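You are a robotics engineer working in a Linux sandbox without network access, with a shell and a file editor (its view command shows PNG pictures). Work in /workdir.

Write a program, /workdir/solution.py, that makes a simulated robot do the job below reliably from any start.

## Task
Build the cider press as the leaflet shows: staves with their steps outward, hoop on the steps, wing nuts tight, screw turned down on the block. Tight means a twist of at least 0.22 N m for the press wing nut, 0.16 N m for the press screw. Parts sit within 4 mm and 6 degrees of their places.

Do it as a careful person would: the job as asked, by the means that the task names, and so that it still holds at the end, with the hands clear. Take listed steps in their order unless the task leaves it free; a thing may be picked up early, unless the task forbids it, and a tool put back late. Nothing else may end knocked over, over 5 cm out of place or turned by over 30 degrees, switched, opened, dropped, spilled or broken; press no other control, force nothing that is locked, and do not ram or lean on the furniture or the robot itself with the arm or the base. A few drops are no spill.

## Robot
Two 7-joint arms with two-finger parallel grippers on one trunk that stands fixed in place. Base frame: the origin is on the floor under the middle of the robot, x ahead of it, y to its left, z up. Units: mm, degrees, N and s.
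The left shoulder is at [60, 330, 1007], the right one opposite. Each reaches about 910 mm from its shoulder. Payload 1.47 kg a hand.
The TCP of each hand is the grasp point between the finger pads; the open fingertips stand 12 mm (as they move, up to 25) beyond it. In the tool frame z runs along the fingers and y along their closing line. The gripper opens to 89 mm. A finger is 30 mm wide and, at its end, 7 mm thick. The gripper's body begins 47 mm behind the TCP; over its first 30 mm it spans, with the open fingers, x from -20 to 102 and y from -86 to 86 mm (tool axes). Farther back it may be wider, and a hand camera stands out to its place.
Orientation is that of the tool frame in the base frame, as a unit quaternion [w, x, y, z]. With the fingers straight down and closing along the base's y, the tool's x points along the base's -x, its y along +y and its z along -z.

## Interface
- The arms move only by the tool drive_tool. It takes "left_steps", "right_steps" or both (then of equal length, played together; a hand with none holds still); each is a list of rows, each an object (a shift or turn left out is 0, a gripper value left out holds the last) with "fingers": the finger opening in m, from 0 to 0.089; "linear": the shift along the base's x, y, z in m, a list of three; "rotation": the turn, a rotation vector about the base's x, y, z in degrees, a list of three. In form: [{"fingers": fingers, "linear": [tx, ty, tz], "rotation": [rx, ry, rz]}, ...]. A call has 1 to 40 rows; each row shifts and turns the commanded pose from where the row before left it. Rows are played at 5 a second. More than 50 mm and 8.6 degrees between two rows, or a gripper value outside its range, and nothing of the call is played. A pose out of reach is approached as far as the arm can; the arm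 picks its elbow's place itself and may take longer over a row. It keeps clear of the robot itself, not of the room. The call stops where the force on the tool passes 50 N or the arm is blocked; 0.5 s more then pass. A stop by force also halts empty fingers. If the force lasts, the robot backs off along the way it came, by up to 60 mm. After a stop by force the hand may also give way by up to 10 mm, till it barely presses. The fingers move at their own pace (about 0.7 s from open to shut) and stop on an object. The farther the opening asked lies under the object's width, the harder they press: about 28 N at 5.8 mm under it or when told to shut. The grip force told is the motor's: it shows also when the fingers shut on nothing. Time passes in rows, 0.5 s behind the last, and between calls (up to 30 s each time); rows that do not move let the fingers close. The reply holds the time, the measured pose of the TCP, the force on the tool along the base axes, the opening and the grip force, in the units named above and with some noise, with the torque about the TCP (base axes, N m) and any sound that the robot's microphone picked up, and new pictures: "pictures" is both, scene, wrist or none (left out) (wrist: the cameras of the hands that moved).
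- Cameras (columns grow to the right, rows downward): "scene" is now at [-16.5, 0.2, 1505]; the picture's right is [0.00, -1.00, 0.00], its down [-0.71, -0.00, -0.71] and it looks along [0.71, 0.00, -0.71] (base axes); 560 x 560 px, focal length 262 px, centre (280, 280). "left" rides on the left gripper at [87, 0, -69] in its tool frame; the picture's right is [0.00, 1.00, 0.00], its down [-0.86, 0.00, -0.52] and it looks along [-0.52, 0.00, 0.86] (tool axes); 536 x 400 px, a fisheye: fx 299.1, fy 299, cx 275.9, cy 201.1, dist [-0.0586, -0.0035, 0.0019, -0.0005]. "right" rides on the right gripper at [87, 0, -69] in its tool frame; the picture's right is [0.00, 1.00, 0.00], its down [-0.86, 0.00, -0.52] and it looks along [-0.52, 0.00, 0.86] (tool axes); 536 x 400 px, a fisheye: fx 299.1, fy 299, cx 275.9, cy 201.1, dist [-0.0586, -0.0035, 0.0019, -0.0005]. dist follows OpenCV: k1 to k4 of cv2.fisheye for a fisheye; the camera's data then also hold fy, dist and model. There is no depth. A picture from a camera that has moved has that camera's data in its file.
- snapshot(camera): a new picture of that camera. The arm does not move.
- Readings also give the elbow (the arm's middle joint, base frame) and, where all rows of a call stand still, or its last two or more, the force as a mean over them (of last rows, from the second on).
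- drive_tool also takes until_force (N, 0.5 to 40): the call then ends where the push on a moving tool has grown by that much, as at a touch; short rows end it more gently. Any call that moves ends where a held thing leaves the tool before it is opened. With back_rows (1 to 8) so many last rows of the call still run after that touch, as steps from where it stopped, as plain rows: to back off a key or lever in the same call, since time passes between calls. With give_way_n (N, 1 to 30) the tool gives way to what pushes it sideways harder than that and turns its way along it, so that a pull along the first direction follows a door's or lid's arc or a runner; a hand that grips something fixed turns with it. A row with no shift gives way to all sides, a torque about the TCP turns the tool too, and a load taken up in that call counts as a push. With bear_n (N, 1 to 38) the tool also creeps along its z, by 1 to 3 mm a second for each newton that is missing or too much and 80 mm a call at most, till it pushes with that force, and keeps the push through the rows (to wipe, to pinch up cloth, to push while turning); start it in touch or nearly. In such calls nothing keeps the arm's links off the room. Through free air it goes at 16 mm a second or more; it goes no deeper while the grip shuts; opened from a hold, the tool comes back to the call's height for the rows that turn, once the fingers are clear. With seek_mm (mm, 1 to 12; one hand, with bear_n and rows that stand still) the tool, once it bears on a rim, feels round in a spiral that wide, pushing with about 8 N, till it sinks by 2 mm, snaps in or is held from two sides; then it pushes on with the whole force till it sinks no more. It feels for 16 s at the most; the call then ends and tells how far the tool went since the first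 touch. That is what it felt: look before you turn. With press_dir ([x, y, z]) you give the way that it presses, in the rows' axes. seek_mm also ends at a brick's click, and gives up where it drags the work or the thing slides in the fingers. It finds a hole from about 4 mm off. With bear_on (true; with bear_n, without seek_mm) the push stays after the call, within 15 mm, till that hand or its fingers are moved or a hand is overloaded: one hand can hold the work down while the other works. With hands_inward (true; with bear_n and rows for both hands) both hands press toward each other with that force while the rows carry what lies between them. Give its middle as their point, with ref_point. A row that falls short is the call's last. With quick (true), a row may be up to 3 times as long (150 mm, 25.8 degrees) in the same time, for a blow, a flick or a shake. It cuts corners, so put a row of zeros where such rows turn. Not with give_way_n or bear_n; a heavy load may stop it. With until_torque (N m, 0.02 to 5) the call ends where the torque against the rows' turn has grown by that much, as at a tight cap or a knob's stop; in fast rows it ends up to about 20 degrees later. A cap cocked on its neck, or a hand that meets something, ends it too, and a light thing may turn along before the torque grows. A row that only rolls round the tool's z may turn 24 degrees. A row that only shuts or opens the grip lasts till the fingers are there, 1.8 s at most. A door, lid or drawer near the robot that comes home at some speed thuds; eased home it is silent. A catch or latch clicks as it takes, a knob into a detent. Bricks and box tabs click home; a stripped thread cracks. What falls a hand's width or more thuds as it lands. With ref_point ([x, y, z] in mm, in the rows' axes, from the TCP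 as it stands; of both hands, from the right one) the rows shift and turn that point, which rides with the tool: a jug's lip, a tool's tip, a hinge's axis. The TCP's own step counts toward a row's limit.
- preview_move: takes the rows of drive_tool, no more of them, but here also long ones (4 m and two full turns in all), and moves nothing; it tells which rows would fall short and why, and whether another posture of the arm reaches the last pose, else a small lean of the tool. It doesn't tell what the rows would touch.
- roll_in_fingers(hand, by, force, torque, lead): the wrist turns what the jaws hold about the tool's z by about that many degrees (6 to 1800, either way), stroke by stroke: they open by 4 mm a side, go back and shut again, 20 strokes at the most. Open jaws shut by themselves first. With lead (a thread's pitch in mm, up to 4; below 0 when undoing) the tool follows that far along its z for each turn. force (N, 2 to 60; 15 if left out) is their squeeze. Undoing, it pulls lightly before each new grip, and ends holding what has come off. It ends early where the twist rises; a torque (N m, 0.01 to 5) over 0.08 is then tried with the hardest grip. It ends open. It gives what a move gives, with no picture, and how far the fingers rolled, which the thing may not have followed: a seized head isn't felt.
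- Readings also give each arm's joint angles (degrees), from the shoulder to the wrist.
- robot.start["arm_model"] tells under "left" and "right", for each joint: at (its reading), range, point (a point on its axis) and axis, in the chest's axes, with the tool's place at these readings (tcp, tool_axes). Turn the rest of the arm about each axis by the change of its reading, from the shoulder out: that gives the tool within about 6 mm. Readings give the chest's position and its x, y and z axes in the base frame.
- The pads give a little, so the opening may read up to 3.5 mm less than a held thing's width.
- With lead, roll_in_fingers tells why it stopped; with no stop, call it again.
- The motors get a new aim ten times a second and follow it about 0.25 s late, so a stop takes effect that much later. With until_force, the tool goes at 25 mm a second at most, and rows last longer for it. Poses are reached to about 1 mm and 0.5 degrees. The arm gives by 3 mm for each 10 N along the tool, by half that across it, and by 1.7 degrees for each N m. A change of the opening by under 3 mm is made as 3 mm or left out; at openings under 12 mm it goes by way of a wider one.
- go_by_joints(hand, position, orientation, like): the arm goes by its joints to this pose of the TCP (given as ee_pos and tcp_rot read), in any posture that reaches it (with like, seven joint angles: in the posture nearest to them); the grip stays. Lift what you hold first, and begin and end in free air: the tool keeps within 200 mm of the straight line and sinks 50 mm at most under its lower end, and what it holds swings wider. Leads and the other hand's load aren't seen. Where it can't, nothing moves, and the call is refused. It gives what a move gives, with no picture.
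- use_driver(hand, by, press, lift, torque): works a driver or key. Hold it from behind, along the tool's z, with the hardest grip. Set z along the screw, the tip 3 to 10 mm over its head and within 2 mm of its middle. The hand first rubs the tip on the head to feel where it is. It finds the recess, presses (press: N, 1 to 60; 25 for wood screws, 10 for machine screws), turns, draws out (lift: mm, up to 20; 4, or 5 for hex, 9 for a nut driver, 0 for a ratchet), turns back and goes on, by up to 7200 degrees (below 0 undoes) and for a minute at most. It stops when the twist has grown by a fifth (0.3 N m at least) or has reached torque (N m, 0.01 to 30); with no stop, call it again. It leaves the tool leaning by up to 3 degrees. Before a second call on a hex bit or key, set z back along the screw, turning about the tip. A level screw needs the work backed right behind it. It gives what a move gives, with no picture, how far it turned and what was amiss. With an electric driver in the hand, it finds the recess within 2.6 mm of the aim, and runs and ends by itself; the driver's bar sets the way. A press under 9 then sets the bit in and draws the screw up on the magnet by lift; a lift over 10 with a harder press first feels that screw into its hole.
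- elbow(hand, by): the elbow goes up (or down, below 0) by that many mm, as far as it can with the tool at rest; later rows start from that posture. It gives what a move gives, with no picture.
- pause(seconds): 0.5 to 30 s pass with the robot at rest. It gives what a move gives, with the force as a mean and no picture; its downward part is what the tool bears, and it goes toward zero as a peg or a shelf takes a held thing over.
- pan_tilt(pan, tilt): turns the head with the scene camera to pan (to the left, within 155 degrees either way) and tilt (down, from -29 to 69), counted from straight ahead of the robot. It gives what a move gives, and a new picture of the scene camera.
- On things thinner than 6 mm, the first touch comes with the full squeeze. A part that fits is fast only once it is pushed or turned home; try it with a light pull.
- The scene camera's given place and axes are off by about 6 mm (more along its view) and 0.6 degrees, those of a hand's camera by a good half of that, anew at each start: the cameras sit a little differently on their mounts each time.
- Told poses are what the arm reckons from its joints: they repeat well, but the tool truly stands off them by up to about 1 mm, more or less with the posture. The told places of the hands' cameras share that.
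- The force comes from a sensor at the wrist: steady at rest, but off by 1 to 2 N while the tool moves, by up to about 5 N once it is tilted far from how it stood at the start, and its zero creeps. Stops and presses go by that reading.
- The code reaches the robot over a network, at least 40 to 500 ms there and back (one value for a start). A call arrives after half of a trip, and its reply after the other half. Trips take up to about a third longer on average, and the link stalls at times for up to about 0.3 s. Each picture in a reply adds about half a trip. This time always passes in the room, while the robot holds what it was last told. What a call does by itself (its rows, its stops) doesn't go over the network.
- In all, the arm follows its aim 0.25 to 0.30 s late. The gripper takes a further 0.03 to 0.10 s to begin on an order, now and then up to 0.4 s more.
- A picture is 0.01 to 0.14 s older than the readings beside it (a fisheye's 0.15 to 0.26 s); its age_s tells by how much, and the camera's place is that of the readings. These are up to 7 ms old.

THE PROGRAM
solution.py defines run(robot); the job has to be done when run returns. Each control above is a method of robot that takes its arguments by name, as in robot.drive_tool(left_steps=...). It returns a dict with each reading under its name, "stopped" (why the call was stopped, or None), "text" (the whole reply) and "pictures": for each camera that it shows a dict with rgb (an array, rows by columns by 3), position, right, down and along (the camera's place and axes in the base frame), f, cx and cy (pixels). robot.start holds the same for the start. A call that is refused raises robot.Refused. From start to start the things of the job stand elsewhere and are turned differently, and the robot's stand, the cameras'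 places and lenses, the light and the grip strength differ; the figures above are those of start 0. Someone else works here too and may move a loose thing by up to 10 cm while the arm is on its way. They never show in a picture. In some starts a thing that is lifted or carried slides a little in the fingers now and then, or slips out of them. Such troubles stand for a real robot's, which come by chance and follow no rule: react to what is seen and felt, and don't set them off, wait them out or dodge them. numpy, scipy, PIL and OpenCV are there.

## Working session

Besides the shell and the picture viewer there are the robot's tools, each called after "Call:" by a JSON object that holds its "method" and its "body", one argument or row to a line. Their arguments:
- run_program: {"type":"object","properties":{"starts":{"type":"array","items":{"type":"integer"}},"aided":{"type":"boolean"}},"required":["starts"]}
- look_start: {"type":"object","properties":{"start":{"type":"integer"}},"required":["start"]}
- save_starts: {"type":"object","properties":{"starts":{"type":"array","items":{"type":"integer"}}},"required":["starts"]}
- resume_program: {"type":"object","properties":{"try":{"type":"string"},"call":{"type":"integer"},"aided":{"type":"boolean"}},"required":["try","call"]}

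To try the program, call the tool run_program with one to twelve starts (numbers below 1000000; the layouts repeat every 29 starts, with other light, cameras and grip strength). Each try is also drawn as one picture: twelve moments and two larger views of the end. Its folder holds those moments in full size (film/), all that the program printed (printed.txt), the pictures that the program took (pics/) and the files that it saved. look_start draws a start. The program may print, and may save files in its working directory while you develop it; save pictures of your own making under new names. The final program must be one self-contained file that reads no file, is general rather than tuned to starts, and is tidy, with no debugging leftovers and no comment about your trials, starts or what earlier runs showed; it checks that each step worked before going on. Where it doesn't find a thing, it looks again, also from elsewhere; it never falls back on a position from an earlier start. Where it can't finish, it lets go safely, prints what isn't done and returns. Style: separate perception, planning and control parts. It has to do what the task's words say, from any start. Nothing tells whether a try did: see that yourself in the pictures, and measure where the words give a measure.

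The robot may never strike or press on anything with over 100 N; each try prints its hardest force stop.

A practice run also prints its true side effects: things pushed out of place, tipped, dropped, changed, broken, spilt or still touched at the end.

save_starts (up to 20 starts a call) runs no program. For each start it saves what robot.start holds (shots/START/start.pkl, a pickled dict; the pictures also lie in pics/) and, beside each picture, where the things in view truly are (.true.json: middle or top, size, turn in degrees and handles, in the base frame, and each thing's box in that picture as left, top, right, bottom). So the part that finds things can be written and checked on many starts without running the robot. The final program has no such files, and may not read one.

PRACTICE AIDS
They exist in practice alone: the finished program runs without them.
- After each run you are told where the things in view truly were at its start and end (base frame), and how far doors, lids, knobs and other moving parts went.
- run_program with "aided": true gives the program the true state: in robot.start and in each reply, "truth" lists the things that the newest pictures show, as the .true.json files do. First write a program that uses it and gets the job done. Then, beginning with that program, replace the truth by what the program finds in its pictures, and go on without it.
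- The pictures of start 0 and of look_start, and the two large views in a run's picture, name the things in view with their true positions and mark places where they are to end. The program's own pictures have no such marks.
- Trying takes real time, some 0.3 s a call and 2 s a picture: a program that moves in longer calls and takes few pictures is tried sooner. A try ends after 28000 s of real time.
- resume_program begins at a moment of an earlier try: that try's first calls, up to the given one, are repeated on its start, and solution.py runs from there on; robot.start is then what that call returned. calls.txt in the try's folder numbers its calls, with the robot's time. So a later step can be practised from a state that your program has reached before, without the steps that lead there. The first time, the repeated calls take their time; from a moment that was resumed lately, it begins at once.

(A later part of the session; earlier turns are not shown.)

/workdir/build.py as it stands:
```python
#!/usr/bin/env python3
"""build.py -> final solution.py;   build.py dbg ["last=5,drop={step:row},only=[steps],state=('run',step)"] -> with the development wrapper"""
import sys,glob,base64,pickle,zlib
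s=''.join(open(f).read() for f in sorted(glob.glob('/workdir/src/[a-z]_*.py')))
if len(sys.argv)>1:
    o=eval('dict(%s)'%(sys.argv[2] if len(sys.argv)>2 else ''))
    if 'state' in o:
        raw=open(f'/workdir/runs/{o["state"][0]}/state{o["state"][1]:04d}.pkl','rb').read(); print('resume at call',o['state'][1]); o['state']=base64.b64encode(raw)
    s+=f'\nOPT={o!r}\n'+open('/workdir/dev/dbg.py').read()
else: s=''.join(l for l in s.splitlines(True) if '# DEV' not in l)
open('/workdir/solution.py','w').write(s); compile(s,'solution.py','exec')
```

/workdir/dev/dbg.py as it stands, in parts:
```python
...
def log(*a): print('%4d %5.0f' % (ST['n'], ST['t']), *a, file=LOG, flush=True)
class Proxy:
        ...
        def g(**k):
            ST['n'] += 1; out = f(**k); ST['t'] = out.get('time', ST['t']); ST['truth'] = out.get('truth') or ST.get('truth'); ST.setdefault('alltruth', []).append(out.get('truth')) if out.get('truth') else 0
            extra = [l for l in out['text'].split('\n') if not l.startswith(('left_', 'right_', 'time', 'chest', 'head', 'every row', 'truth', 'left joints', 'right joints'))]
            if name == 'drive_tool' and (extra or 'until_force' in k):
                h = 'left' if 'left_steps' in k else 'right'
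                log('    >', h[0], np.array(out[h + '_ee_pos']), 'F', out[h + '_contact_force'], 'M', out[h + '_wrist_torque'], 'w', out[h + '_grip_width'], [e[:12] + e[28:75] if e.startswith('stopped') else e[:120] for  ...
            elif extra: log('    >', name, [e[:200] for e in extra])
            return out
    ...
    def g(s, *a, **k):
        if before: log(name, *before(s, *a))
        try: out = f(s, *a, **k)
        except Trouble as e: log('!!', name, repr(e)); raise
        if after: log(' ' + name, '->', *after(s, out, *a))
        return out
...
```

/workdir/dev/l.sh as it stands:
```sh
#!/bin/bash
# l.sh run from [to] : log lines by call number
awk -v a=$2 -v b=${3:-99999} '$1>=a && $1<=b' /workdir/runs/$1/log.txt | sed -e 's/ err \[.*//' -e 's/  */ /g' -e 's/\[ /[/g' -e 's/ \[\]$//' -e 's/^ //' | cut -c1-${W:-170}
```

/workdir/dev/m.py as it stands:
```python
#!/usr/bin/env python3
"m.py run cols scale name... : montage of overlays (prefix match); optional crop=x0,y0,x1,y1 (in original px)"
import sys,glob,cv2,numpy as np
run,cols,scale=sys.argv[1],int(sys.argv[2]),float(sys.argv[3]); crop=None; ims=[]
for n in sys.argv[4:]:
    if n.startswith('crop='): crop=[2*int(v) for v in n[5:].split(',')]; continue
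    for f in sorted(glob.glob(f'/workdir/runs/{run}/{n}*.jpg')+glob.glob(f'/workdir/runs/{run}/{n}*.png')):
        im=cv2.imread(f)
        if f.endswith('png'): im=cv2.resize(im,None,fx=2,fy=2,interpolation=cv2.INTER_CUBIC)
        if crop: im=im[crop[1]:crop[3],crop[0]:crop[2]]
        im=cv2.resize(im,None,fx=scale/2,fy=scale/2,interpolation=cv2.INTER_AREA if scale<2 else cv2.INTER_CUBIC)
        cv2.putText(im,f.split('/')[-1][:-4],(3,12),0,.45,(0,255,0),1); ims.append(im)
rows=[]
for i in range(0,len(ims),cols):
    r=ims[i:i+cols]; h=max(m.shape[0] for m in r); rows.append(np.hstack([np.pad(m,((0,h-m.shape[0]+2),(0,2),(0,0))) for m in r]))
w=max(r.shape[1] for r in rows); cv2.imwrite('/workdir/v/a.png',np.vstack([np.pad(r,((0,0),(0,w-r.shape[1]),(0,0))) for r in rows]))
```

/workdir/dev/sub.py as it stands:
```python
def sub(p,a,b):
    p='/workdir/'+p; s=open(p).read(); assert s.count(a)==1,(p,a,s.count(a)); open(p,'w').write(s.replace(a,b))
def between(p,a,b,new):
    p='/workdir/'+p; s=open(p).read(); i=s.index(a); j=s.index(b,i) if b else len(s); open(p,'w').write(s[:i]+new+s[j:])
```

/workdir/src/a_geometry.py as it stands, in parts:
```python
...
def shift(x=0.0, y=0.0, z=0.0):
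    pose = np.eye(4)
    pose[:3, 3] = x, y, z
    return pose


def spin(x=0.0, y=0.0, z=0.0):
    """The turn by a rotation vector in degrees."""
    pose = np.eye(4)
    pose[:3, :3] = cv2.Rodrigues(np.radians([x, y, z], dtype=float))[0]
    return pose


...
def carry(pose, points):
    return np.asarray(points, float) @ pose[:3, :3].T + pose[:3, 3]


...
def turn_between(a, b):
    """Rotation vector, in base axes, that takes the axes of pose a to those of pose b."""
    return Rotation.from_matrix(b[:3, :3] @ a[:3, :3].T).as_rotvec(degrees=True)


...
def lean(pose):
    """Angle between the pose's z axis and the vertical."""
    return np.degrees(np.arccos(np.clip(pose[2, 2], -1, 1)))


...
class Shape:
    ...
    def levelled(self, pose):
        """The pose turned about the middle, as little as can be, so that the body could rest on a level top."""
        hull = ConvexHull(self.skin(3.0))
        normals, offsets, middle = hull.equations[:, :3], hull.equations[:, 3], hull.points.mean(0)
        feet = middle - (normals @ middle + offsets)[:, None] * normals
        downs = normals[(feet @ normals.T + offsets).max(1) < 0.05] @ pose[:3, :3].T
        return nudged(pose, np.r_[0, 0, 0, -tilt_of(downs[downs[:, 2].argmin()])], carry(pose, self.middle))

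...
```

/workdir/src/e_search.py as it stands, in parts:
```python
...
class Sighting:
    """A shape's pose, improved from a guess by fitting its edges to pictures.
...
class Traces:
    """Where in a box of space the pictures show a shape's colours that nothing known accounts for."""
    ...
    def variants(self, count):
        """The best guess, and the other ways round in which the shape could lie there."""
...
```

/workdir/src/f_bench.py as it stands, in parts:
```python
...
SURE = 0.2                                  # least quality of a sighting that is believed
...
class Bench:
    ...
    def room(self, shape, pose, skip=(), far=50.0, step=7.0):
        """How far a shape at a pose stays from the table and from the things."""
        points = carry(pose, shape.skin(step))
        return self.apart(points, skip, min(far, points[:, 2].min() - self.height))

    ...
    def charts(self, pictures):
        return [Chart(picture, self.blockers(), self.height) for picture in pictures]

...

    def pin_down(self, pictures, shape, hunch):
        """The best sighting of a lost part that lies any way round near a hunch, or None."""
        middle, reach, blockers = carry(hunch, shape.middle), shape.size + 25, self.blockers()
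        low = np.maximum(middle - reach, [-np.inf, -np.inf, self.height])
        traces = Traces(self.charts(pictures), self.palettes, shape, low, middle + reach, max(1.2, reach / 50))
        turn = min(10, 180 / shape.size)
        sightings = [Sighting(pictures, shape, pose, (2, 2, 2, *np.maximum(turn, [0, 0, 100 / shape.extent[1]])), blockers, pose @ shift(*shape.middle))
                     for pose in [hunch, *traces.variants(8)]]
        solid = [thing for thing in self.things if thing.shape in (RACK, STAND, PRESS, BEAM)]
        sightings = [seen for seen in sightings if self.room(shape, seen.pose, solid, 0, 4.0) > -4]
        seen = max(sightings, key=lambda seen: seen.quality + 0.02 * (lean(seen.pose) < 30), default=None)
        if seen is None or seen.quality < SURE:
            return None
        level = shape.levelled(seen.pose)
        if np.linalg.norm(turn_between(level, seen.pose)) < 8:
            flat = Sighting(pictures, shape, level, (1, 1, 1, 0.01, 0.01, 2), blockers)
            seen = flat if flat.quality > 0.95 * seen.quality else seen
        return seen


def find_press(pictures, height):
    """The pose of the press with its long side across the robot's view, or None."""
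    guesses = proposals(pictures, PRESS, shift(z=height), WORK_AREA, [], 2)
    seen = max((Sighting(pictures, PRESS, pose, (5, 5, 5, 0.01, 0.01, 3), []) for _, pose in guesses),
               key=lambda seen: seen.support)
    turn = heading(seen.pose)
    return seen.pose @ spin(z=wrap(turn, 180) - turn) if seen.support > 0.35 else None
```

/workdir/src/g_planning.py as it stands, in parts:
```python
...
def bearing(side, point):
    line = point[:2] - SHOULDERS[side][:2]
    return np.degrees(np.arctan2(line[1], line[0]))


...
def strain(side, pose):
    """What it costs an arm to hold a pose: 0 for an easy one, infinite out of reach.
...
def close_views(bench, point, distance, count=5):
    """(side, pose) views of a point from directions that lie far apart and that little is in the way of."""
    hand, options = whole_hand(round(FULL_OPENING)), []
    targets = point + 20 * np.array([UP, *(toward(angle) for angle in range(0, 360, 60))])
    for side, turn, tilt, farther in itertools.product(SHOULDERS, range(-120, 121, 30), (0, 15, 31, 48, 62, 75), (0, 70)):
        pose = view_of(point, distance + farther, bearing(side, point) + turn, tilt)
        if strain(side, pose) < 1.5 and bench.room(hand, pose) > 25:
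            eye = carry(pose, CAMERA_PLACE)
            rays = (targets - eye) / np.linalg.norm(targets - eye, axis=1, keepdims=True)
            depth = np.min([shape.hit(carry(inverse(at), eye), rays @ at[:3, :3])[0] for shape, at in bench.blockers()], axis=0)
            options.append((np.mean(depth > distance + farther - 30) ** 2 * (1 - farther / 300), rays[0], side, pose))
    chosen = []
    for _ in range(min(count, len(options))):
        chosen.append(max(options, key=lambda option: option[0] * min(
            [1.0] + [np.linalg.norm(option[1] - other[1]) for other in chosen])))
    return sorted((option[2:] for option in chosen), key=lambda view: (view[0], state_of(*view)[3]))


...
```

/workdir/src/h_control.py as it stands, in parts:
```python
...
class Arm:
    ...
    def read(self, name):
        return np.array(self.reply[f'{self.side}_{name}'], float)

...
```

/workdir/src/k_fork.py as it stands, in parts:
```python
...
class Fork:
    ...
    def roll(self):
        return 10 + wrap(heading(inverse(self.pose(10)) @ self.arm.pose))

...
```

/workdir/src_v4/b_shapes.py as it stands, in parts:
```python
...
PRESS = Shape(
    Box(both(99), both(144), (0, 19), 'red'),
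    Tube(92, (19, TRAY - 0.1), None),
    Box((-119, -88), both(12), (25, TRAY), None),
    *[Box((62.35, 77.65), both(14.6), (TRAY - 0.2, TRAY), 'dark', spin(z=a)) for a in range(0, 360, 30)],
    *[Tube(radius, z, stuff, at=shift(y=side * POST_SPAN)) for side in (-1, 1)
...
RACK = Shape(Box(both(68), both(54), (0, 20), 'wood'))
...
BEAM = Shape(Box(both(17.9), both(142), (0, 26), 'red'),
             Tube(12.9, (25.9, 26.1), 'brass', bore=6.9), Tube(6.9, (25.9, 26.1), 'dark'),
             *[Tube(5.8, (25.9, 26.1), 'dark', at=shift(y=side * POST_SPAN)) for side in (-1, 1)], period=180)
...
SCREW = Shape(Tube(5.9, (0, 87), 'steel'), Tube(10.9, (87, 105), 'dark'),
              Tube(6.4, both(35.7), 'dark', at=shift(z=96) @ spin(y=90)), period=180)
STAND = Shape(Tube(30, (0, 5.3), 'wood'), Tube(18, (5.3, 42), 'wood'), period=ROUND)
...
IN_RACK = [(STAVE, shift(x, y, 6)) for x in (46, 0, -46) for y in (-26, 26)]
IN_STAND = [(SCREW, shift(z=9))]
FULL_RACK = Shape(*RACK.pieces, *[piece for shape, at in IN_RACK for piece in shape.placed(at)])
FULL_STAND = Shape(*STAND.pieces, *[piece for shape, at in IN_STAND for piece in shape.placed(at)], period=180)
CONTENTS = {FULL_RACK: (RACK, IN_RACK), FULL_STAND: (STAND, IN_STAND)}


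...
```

```bash
cd /workdir && python3 - <<'E'
exec(open('dev/sub.py').read())
sub('src/g_planning.py',"(0, 15, 31, 48, 62, 75), (0, 70))","(0, 15, 31, 48, 62), (0, 70))")
sub('src/g_planning.py',"        if strain(side, pose) < 1.5 and bench.room(hand, pose) > 25:","        if abs(bearing(side, point)) < 48 and strain(side, pose) < 1.5 and bench.room(hand, pose) > 25:")
sub('src/b_shapes.py',"CONTENTS = {FULL_RACK: (RACK, IN_RACK), FULL_STAND: (STAND, IN_STAND)}","CONTENTS = {FULL_RACK: (RACK, IN_RACK), FULL_STAND: (STAND, IN_STAND)}\nBERTHS = dict(CONTENTS.values())")
between('src/f_bench.py','    def pin_down(self','def find_press','''    def berths(self, shape):
        """The places for a part in racks and stands, either way round."""
        return [thing.pose @ at @ spin(z=turn) for thing in self.things for part, at in BERTHS.get(thing.shape, [])
                for turn in (0, 180) if part is shape]

    def pin_down(self, pictures, shape, hunch):
        """The best sighting of a lost part that lies any way round near a hunch, or None."""
        middle, reach, blockers = carry(hunch, shape.middle), shape.size + 25, self.blockers()
        low = np.maximum(middle - reach, [-np.inf, -np.inf, self.height])
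        traces = Traces(self.charts(pictures), self.palettes, shape, low, middle + reach, max(1.2, reach / 50))
        turns = np.minimum(10, 150 / np.maximum(np.roll(shape.extent, 1), np.roll(shape.extent, 2)))
        sightings = [Sighting(pictures, shape, pose, (2, 2, 2, *turns), blockers, pose @ shift(*shape.middle))
                     for pose in [hunch, *traces.variants(8)]]
        sightings += [Sighting(pictures, shape, pose, (0.7, 0.7, 0.5, 0.3, 0.3, 1 + 30 * (shape is SCREW)), blockers)
                      for pose in self.berths(shape) if np.linalg.norm(carry(pose, shape.middle) - middle) < 30]
        hollow = [thing for thing in self.things if thing.shape in (RACK, STAND, PRESS, BEAM)]
        sightings = [seen for seen in sightings if self.room(shape, seen.pose, hollow, 0, 4.0) > -4]
        seen = max(sightings, key=lambda seen: seen.quality + 0.02 * (lean(seen.pose) < 30), default=None)
        if seen is None or seen.quality < SURE:
            return None
        level = shape.levelled(seen.pose)
        if np.linalg.norm(turn_between(level, seen.pose)) < 8:
            flat = Sighting(pictures, shape, level, (1, 1, 1, 0.01, 0.01, 2), blockers)
            seen = flat if flat.quality > 0.95 * seen.quality else seen
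        return seen


''')
E
./build.py dbg "last=4,drop={0:1,1:3,2:5,3:2},tries=6"
```

```text
(no output)
```

Call:
{"method": "run_program", "body": {
  "starts": [0,1],
  "aided": true
}}

```text
start 0: the program ran to its end; ended at 819 s after 431 calls; force stops 0; side effects: none; picture: runs/021_start0/film.png
truly, at the start (base frame, mm): oak stave middle [565.0, 287.0, 806.0], turned -88.0 degrees; oak stave middle [611.0, 289.0, 806.0], turned -88.0 degrees; oak stave middle [657.0, 291.0, 806.0], turned -88.0 degrees; oak stave middle [567.0, 235.0, 806.0], turned -88.0 degrees; oak stave middle [613.0, 237.0, 806.0], turned -88.0 degrees; oak stave middle [659.0, 239.0, 806.0], turned -88.0 degrees; oak stave middle [574.0, -208.0, 806.0], turned -89.0 degrees; oak stave middle [620.0, -208.0, 806.0], turned -89.0 degrees; oak stave middle [666.0, -207.0, 806.0], turned -89.0 degrees; oak stave middle [575.0, -260.0, 806.0], turned -89.0 degrees; oak stave middle [621.0, -260.0, 806.0], turned -89.0 degrees; oak stave middle [667.0, -259.0, 806.0], turned -89.0 degrees; basket hoop middle [781.0, 311.0, 751.0], turned -91.0 degrees; pressing block middle [862.0, -224.0, 805.0], turned -91.0 degrees; crossbeam middle [570.0, 22.0, 753.0], turned -96.0 degrees; brass collar middle [678.0, 446.0, 744.0], turned -93.0 degrees
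truly, at the end (base frame, mm): oak stave middle [815.0, 10.0, 820.0], turned 91.0 degrees; oak stave middle [780.0, 71.0, 820.0], turned 151.0 degrees; oak stave middle [657.0, 291.0, 806.0], turned -88.0 degrees; oak stave middle [622.0, 124.0, 754.0], turned -36.0 degrees; oak stave middle [545.0, 227.0, 767.0], turned -91.0 degrees; oak stave middle [745.0, 80.0, 820.0], turned -180.0 degrees; oak stave middle [806.0, 45.0, 820.0], turned 120.0 degrees; oak stave middle [620.0, -208.0, 806.0], turned -89.0 degrees; oak stave middle [666.0, -207.0, 806.0], turned -89.0 degrees; oak stave middle [541.0, -351.0, 754.0], turned -70.0 degrees; oak stave middle [621.0, -260.0, 806.0], turned -89.0 degrees; oak stave middle [667.0, -259.0, 806.0], turned -89.0 degrees; basket hoop middle [781.0, 311.0, 751.0], turned -91.0 degrees; pressing block middle [862.0, -224.0, 805.0], turned -91.0 degrees; crossbeam middle [570.0, 22.0, 753.0], turned -96.0 degrees; brass collar middle [678.0, 446.0, 744.0], turned -93.0 degrees
not done: stave, stave, stave, stave, stave, stave, stave, stave, hoop, block, crossbeam, collar, collar, wing nut, wing nut, screw
stopped
['0:injected drop', '1:injected drop', '2:injected drop', '3:injected drop']

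start 1: the program ran to its end; ended at 1438 s after 795 calls; force stops 0; side effects: cider stave on the floor; picture: runs/021_start1/film.png
truly, at the start (base frame, mm): oak stave middle [551.0, 302.0, 806.0], turned -92.0 degrees; oak stave middle [597.0, 301.0, 806.0], turned -92.0 degrees; oak stave middle [643.0, 299.0, 806.0], turned -92.0 degrees; oak stave middle [549.0, 250.0, 806.0], turned -92.0 degrees; oak stave middle [595.0, 249.0, 806.0], turned -92.0 degrees; oak stave middle [641.0, 247.0, 806.0], turned -92.0 degrees; oak stave middle [599.0, -189.0, 806.0], turned -113.0 degrees; oak stave middle [642.0, -208.0, 806.0], turned -113.0 degrees; oak stave middle [684.0, -226.0, 806.0], turned -113.0 degrees; oak stave middle [579.0, -237.0, 806.0], turned -113.0 degrees; oak stave middle [621.0, -255.0, 806.0], turned -113.0 degrees; oak stave middle [663.0, -274.0, 806.0], turned -113.0 degrees; basket hoop middle [793.0, 288.0, 751.0], turned -92.0 degrees; pressing block middle [803.0, -237.0, 805.0], turned -86.0 degrees; crossbeam middle [558.0, 33.0, 753.0], turned -101.0 degrees; brass collar middle [582.0, 400.0, 744.0], turned -59.0 degrees
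truly, at the end (base frame, mm): oak stave middle [631.0, 284.0, 818.0], turned -100.0 degrees; oak stave middle [651.0, 299.0, 806.0], turned -92.0 degrees; oak stave middle [815.0, 9.0, 820.0], turned 90.0 degrees; oak stave middle [780.0, 70.0, 820.0], turned 150.0 degrees; oak stave middle [745.0, 80.0, 820.0], turned -180.0 degrees; oak stave middle [599.0, -189.0, 806.0], turned -113.0 degrees; oak stave middle [642.0, -208.0, 806.0], turned -113.0 degrees; oak stave middle [684.0, -226.0, 806.0], turned -113.0 degrees; oak stave middle [553.0, -170.0, 760.0], turned 32.0 degrees; oak stave middle [621.0, -255.0, 806.0], turned -113.0 degrees; oak stave middle [806.0, 45.0, 820.0], turned 120.0 degrees; basket hoop middle [793.0, 288.0, 751.0], turned -92.0 degrees; pressing block middle [803.0, -237.0, 805.0], turned -86.0 degrees; crossbeam middle [558.0, 33.0, 753.0], turned -101.0 degrees; brass collar middle [582.0, 400.0, 744.0], turned -59.0 degrees; brass collar middle [556.0, -347.0, 744.0], turned -122.0 degrees
not done: stave, stave, stave, stave, stave, stave, stave, stave, hoop, block, crossbeam, collar, collar, wing nut, wing nut, screw
stopped
['0:injected drop', '1:injected drop', '2:injected drop', '3:injected drop']
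```

```bash
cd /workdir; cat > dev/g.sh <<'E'
#!/bin/bash
# g.sh run pattern : filtered log
grep -E "${2:-==|!!|take |hunches|pin_down|lose|restore|set_down|put_away|reviewed}" /workdir/runs/$1/log.txt | grep -v 'take ->' | sed -e 's/  */ /g' -e 's/\[ /[/g' -e 's/^ //' -e 's/array//g' | cut -c1-${W:-170}
E
chmod +x dev/g.sh; dev/g.sh 021_start0; echo; dev/g.sh 021_start1 | head -70
```

```text
32 64 restore LEAFLET [1027.9 116.4 871.6] lean0
32 64 restore BEAM [569.6 21.8 753.2] lean0
32 64 restore HOOP [780.2 311.3 751.2] lean0
32 64 restore RACK [620.4 -233.6 750.2] lean0
32 64 restore RACK [611.1 262.9 750.2] lean0
32 64 restore BLOCK [861.9 -223.7 805.2] lean0
32 64 restore STAND [886.2 -394.1 761.2] lean0
32 64 restore NUT [599.4 392.5 752. ] lean0
32 64 restore NUT [723.9 -255.1 752. ] lean0
32 64 restore COLLAR [594.7 -392.2 744.2] lean0
32 64 restore COLLAR [678. 445.9 744.2] lean0
32 64 == step 0 STAVE real 69
33 64 take stave left [564.2 287.2 806.2] lean0 to [814.5 10.4 760.2] e20 h2>-180 tilt-35>-35 w28 drop0 st600/624 real 78
46 114 !! set_down Dropped('the injected drop')
46 114 !! TROUBLE Dropped('the injected drop')
46 114 lose STAVE [570.7 291.2 910.8]
46 114 == review real 93
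81 164 hunches STAVE [([542., 311., 813.]), ([540., 292., 861.])] 8s
99 206 pin_down STAVE (([545.8, 309. , 811.3]), 'lean32 q0.53') 3s
99 206 restore STAVE [545.8 309. 811.3] lean32
99 206 reviewed; lost []
99 206 == step 0 STAVE real 160
100 206 take stave left [545.8 309. 811.3] lean32 to [814.5 10.4 760.2] e20 h-11>-180 tilt-15>-40 w28 drop0 st503/608 real 162
135 273 set_down -> [-0.6 0.3 1.8 -0.1 0.5 0.1]
135 273 == step 1 STAVE real 212
139 284 take stave right [574.6 -259.4 806.2] lean0 to [805.2 45.4 760.2] e20 h180>30 tilt35>35 w28 drop14 st617/630 real 219
152 314 !! set_down Dropped('the injected drop')
152 314 !! TROUBLE Dropped('the injected drop')
152 314 lose STAVE [579.9 -281.1 913.9]
152 314 == review real 243
188 365 hunches STAVE [([543., -346., 752.]), ([593., -388., 959.]), ([569., -384., 897.]), ([857., -398., 982.])] 8s
206 406 pin_down STAVE (([540.3, -351.7, 751.5]), 'lean90 q0.58') 3s
206 406 restore STAVE [540.3 -351.7 751.5] lean90
206 406 reviewed; lost []
206 406 == step 1 STAVE real 306
207 406 take stave right [574. -207.7 806. ] lean0 to [805.2 45.4 760.2] e20 h180>30 tilt35>35 w28 drop14 st624/630 real 310
231 454 set_down -> [-0.3 -0.3 -0.9 -0. 0.1 -0. ]
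231 454 == step 2 STAVE real 340
235 465 take stave left [566.6 234.2 805.9] lean0 to [779.5 71. 760.2] e20 h92>-30 tilt15>15 w8 drop4 st475/640 real 348
248 486 !! set_down Dropped('the injected drop')
248 486 !! TROUBLE Dropped('the injected drop')
248 486 lose STAVE [605.6 170.8 880.8]
248 486 == review real 363
287 540 hunches STAVE [([621., 126., 755.]), ([613., 89., 795.]), ([630., 157., 795.]), ([865., -421., 949.])] 9s
305 588 pin_down STAVE (([622.6, 125.1, 754.9]), 'lean90 q0.38') 4s
305 588 restore STAVE [622.6 125.1 754.9] lean90
305 588 reviewed; lost []
305 588 == step 2 STAVE real 430
306 588 take stave left [610.3 288.2 805.5] lean0 to [779.5 71. 760.2] e20 h92>-30 tilt15>15 w8 drop4 st503/640 real 436
330 636 set_down -> [0.4 -0.5 -0.2 -0.1 -0.2 0.8]
330 636 == step 3 STAVE real 463
331 636 take stave left [614.6 235. 806.1] lean0 to [744.5 80.4 760.2] e20 h92>0 tilt35>35 w8 drop0 st547/530 real 467
344 664 !! set_down Dropped('the injected drop')
344 664 !! TROUBLE Dropped('the injected drop')
344 664 lose STAVE [622.1 198.1 853.2]
344 664 == review real 485
385 722 hunches STAVE [([531., 205., 791.])] 9s
403 768 pin_down STAVE (([544.8, 228.4, 766.4]), 'lean90 q0.62') 3s
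403 768 restore STAVE [544.8 228.4 766.4] lean90
403 768 reviewed; lost []
403 768 == step 3 STAVE real 551
404 768 take stave left [658.2 238.2 805.1] lean0 to [744.5 80.4 760.2] e20 h91>0 tilt35>35 w8 drop0 st583/530 real 555
428 814 set_down -> [0.6 0. -0.4 0.1 1. -0.3]
428 814 == step 4 STAVE real 580

32 60 restore LEAFLET [1007.9 -12.3 871.7] lean0
32 60 restore BEAM [557.7 32.7 753.3] lean0
32 60 restore HOOP [792.4 287.6 751.3] lean0
32 60 restore RACK [595.3 274.5 750.3] lean0
32 60 restore RACK [630.9 -230.9 750.3] lean0
32 60 restore BLOCK [802.5 -236.8 805.3] lean0
32 60 restore STAND [704.1 -395.6 761.3] lean0
32 60 restore NUT [667.1 409.8 752.1] lean0
32 60 restore NUT [626.1 -384.1 752.1] lean0
32 60 restore COLLAR [555.6 -346.2 744.3] lean0
32 60 restore COLLAR [582.3 399.9 744.3] lean0
32 60 == step 0 STAVE real 67
33 60 take stave left [550.3 302.1 806.3] lean0 to [814.6 9.8 760.3] e20 h-2>-180 tilt-40>-40 w28 drop0 st609/608 real 76
46 113 !! set_down Dropped('the injected drop')
46 113 !! TROUBLE Dropped('the injected drop')
46 113 lose STAVE [554.9 299.7 909.6]
46 113 == review real 96
84 166 hunches STAVE [([854., -434., 984.]), ([981., -541., 749.]), ([948., -529., 790.]), ([935., -515., 843.])] 9s
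99 200 pin_down STAVE None 3s
114 220 pin_down STAVE None 3s
129 241 pin_down STAVE None 3s
129 241 reviewed; lost ['STAVE']
129 241 == step 0 STAVE real 188
133 251 take stave left [548.2 249.8 805.3] lean0 to [814.6 9.8 760.3] e20 h-2>-180 tilt-40>-40 w28 drop0 st611/608 real 193
164 303 set_down -> [-0.6 -0. -1.4 0. 0.3 0. ]
164 303 == step 1 STAVE real 230
168 315 take stave right [578.4 -235.6 806. ] lean0 to [805.2 44.8 760.3] e20 h157>30 tilt35>35 w28 drop14 st602/629 real 237
181 343 !! set_down Dropped('the injected drop')
181 343 !! TROUBLE Dropped('the injected drop')
181 343 lose STAVE [580.3 -245.1 850.5]
181 343 == review real 259
223 403 hunches STAVE [([544., -174., 751.]), ([559., -148., 792.])] 10s
241 454 pin_down STAVE (([551.9, -169.8, 760.2]), 'lean80 q0.50') 3s
241 454 restore STAVE [551.9 -169.8 760.2] lean80
241 454 hunches STAVE [([851., -417., 980.]), ([975., -541., 750.]), ([950., -508., 784.]), ([870., -443., 942.])] 10s
256 487 pin_down STAVE None 3s
271 508 pin_down STAVE None 2s
286 527 pin_down STAVE None 3s
286 527 reviewed; lost ['STAVE']
286 527 == step 1 STAVE real 387
289 527 take stave right [662.9 -274.3 804.6] lean0 to [710. -320. 740.3] e0 h-113>30 tilt17>17 w8 drop0 st584/519 real 433
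312 603 set_down -> [-0.3 -0.7 0. -0. -0. 0.1]
312 603 == step 1 STAVE real 461
313 603 take stave right [709.7 -320.7 800.3] lean0 to [805.2 44.8 760.3] e20 h-60>30 tilt40>40 w28 drop14 st513/612 real 463
342 656 set_down -> [-0.9 0.3 -0.3 -0. 0.4 -0.3]
342 656 == step 2 STAVE real 498
346 666 take stave left [596.2 299.8 805.4] lean0 to [779.6 70.4 760.3] e20 h88>-30 tilt15>15 w8 drop4 st483/640 real 504
359 689 !! set_down Dropped('the injected drop')
359 689 !! TROUBLE Dropped('the injected drop')
359 689 lose STAVE [612.7 283.5 943. ]
359 689 == review real 519
398 744 lose STAVE [642.2 298.7 805.4]
398 744 lose NUT [667.2 409.6 751.9]
398 744 hunches STAVE [([637., 353., 973.]), ([632., 292., 815.]), ([653., 269., 875.]), ([617., 242., 821.])] 8s
416 783 pin_down STAVE None 3s
431 807 pin_down STAVE (([623.8, 294.9, 797. ]), 'lean147 q0.24') 3s
431 807 restore STAVE [623.8 294.9 797. ] lean147
431 807 hunches STAVE [([856., -406., 981.]), ([975., -546., 751.]), ([879., -437., 938.]), ([954., -504., 782.])] 8s
449 838 pin_down STAVE None 2s
464 858 pin_down STAVE None 2s
479 878 pin_down STAVE None 3s
479 878 hunches STAVE [([856., -406., 981.]), ([975., -546., 751.]), ([879., -437., 938.]), ([954., -504., 782.])] 8s
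494 906 pin_down STAVE None 3s
509 926 pin_down STAVE None 2s
524 946 pin_down STAVE None 3s
524 946 hunches NUT [([667., 409., 752.]), ([771., -227., 1024.]), ([764., 242., 1015.]), ([479., 246., 744.])] 9s
542 986 pin_down NUT (([666.5, 409.8, 752.4]), 'lean0 q0.35') 2s
542 986 restore NUT [666.5 409.8 752.4] lean0
542 986 reviewed; lost ['STAVE', 'STAVE']
542 986 == step 2 STAVE real 716
```

```bash
cd /workdir && dev/m.py 021_start0 5 0.6 crop=90,40,450,330 r0099_pin r0206_pin r0305_pin r0403_pin; cp v/a.png v/b.png; dev/m.py 021_start1 5 0.7 crop=90,40,450,330 r0241_pin r0431_pin; dev/l.sh 021_start1 398 398 | cut -c1-110; dev/l.sh 021_start1 431 431
```

```text
398 744 see LEAFLET 11 d [0.1 0.1 0. 0. 0. 0. ] s0.96 a0.99 n3493 at [1006.7 -12.3 874.5] lean0
398 744 see RACK 11 d [-0.7 -0.1 0.1 0.1 -0. 0. ] s0.88 a0.65 n813 at [595.4 274.6 750.2] lean0
398 744 see RACK 11 d [-1.6 0.8 -0.2 0. -0. -0. ] s0.80 a0.80 n850 at [631.4 -231.3 750.3] lean0
398 744 see STAND 11 d [0.1 -0. 0. -0. -0. 0. ] s0.83 a0.88 n608 at [704.1 -396. 761.5] lean0
398 744 see BEAM 11 d [0.2 0. 0.4 0. -0.1 0.1] s0.89 a0.63 n3075 at [557.6 32.7 753.2] lean0
398 744 see HOOP 11 d [-0. 0. 0.1 -0. 0. -0.1] s0.73 a0.77 n2534 at [792.5 287.6 751. ] lean0
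398 744 see STAVE 11 d [-0.1 -0.1 -0.9 0. -0.1 0.8] s0.72 a0.86 n671 at [814.4 9.6 819.4] lean0
398 744 see STAVE 11 d [0.3 -0.3 -0. -0. -0. 0.6] s0.79 a0.91 n276 at [594.4 247.3 805.9] lean0
398 744 see STAVE 11 d [1.9 -1. 0.2 -0. 0. 3. ] s0.25 a0.85 n388 at [644.1 297.7 805.6] lean0
398 744 lose STAVE [642.2 298.7 805.4]
398 744 see STAVE 11 d [-0. -0.3 -0.2 0. -0. -0.1] s0.71 a0.95 n461 at [640.3 246.4 805.4] lean0
398 744 see STAVE 11 d [-0.1 -0.4 -0.1 0. -0.1 0. ] s0.70 a0.96 n501 at [599.1 -188.8 805.6] lean0
398 744 see STAVE 11 d [-0.3 -0.3 -0. -0. 0. 0.3] s0.75 a0.97 n536 at [641.4 -207.5 805.1] lean0
398 744 see STAVE 11 d [-0.3 -0.4 -0.4 0. 0. 0.4] s0.74 a0.91 n403 at [620.4 -255.2 805.4] lean0
398 744 see STAVE 11 d [-0.2 -0.2 0. 0. -0.1 -0. ] s0.79 a0.91 n690 at [683.6 -226.1 805. ] lean0
398 744 see STAVE 11 d [0.1 0.1 -1. 0. -0.1 -0.1] s0.81 a0.83 n643 at [805.2 44.9 819.3] lean0
398 744 see BLOCK 11 d [0. 0.2 0.1 0. -0. 0. ] s0.83 a0.92 n1725 at [802.4 -237. 805.2] lean0
398 744 see SCREW 11 d [0.1 0. 0. 0. -0.1 0.1] s0.82 a0.74 n419 at [704. -395.9 802.8] lean0
398 744 see NUT 11 d [-0.2 -0.2 0.2 -0. -0. -0. ] s0.68 a0.37 n397 at [667. 409.4 752.1] lean0
398 744 lose NUT [667.2 409.6 751.9]
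398 744 see NUT 11 d [-0. 0.2 0.1 0. -0. -0.1] s0.78 a0.49 n286 at [625.8 -384.4 752.1] lean0
398 744 see COLLAR 11 d [0.1 -0. 0. 0. 0. 0. ] s0.96 a0.91 n238 at [555.7 -346.2 744.1] lean0
398 744 see COLLAR 11 d [-0. -0.1 -0.1 -0. 0. 0. ] s0.97 a0.81 n182 at [582.2 400. 743.7] lean0
398 744 see STAVE 11 d [0.4 0.4 0.1 -0. -0. -0.2] s0.73 a0.94 n453 at [552.1 -169.6 760.3] lean80
398 744 see STAVE 11 d [-7.8 -2.6 0. -0. 0. -2.4] s0.27 a0.84 n400 at [650.7 295.3 800.3] lean0
398 744 see STAVE 11 d [2.5 4.1 -0. 0. -0. 1.1] s0.24 a0.33 n208 at [943.8 -556.3 800.3] lean0
398 744 hunches STAVE [array([637., 353., 973.]), array([632., 292., 815.]), array([653., 269., 875.]), array(
431 807 see STAVE 5 d [3.2 3.7 -0.7 -0.7 -0.2 12.3] s0.25 a0.90 n791 at [628.7 288.4 817.6] lean33
431 807 see STAVE 5 d [7.1 1. -0.9 -1.1 -4. -13.5] s0.24 a0.92 n745 at [631.9 296.4 814.8] lean36
431 807 see STAVE 5 d [4.2 3.7 -0.6 1.2 -3.3 -5.5] s0.22 a0.91 n749 at [635.3 297.9 816.3] lean33
431 807 see STAVE 5 d [2.7 -1. 0.5 0.8 -0.7 7.4] s0.22 a0.91 n634 at [631.1 295.7 814.6] lean145
431 807 see STAVE 5 d [9.1 0.7 -0.7 -0.2 -6.9 -10.5] s0.26 a0.92 n747 at [633. 296.9 816.1] lean36
431 807 see STAVE 5 d [-4.1 -2.7 1.3 0.9 5.5 -0.3] s0.25 a0.97 n525 at [623.8 294.9 797. ] lean147
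431 807 see STAVE 5 d [2.3 4.5 -0.8 1.9 -1.1 0.1] s0.23 a0.92 n747 at [634.2 297.6 816.6] lean32
431 807 see STAVE 5 d [-2.9 -3.4 -0.5 -2.3 4.1 0.8] s0.25 a0.92 n671 at [630.7 295.9 813.4] lean143
431 807 see STAVE 5 d [-1.6 -0.1 1.1 -1.1 0.1 10.7] s0.20 a0.89 n798 at [637. 298.4 819.3] lean33
431 807 see STAVE 5 d [-0.6 2. 0.5 0.3 0.2 0.9] s0.18 a0.89 n580 at [641.9 300.7 806.7] lean0
431 807 see STAVE 5 d [-0.5 2.2 0.1 0.5 0.6 0.4] s0.21 a0.88 n610 at [642.5 300.7 806.3] lean1
431 807 pin_down STAVE (array([623.8, 294.9, 797. ]), 'lean147 q0.24') 3s
431 807 restore STAVE [623.8 294.9 797. ] lean147
431 807 see STAVE 11 d [2.5 4.1 -0. 0. -0. 1.1] s0.24 a0.33 n208 at [943.8 -556.3 800.3] lean0
431 807 see STAVE 11 d [5.6 5.1 0. 0. -0. -13.3] s0.28 a0.40 n200 at [946.8 -557.7 800.3] lean0
431 807 hunches STAVE [array([856., -406., 981.]), array([975., -546., 751.]), array([879., -437., 938.]), array([954., -504., 782.])] 8s
```

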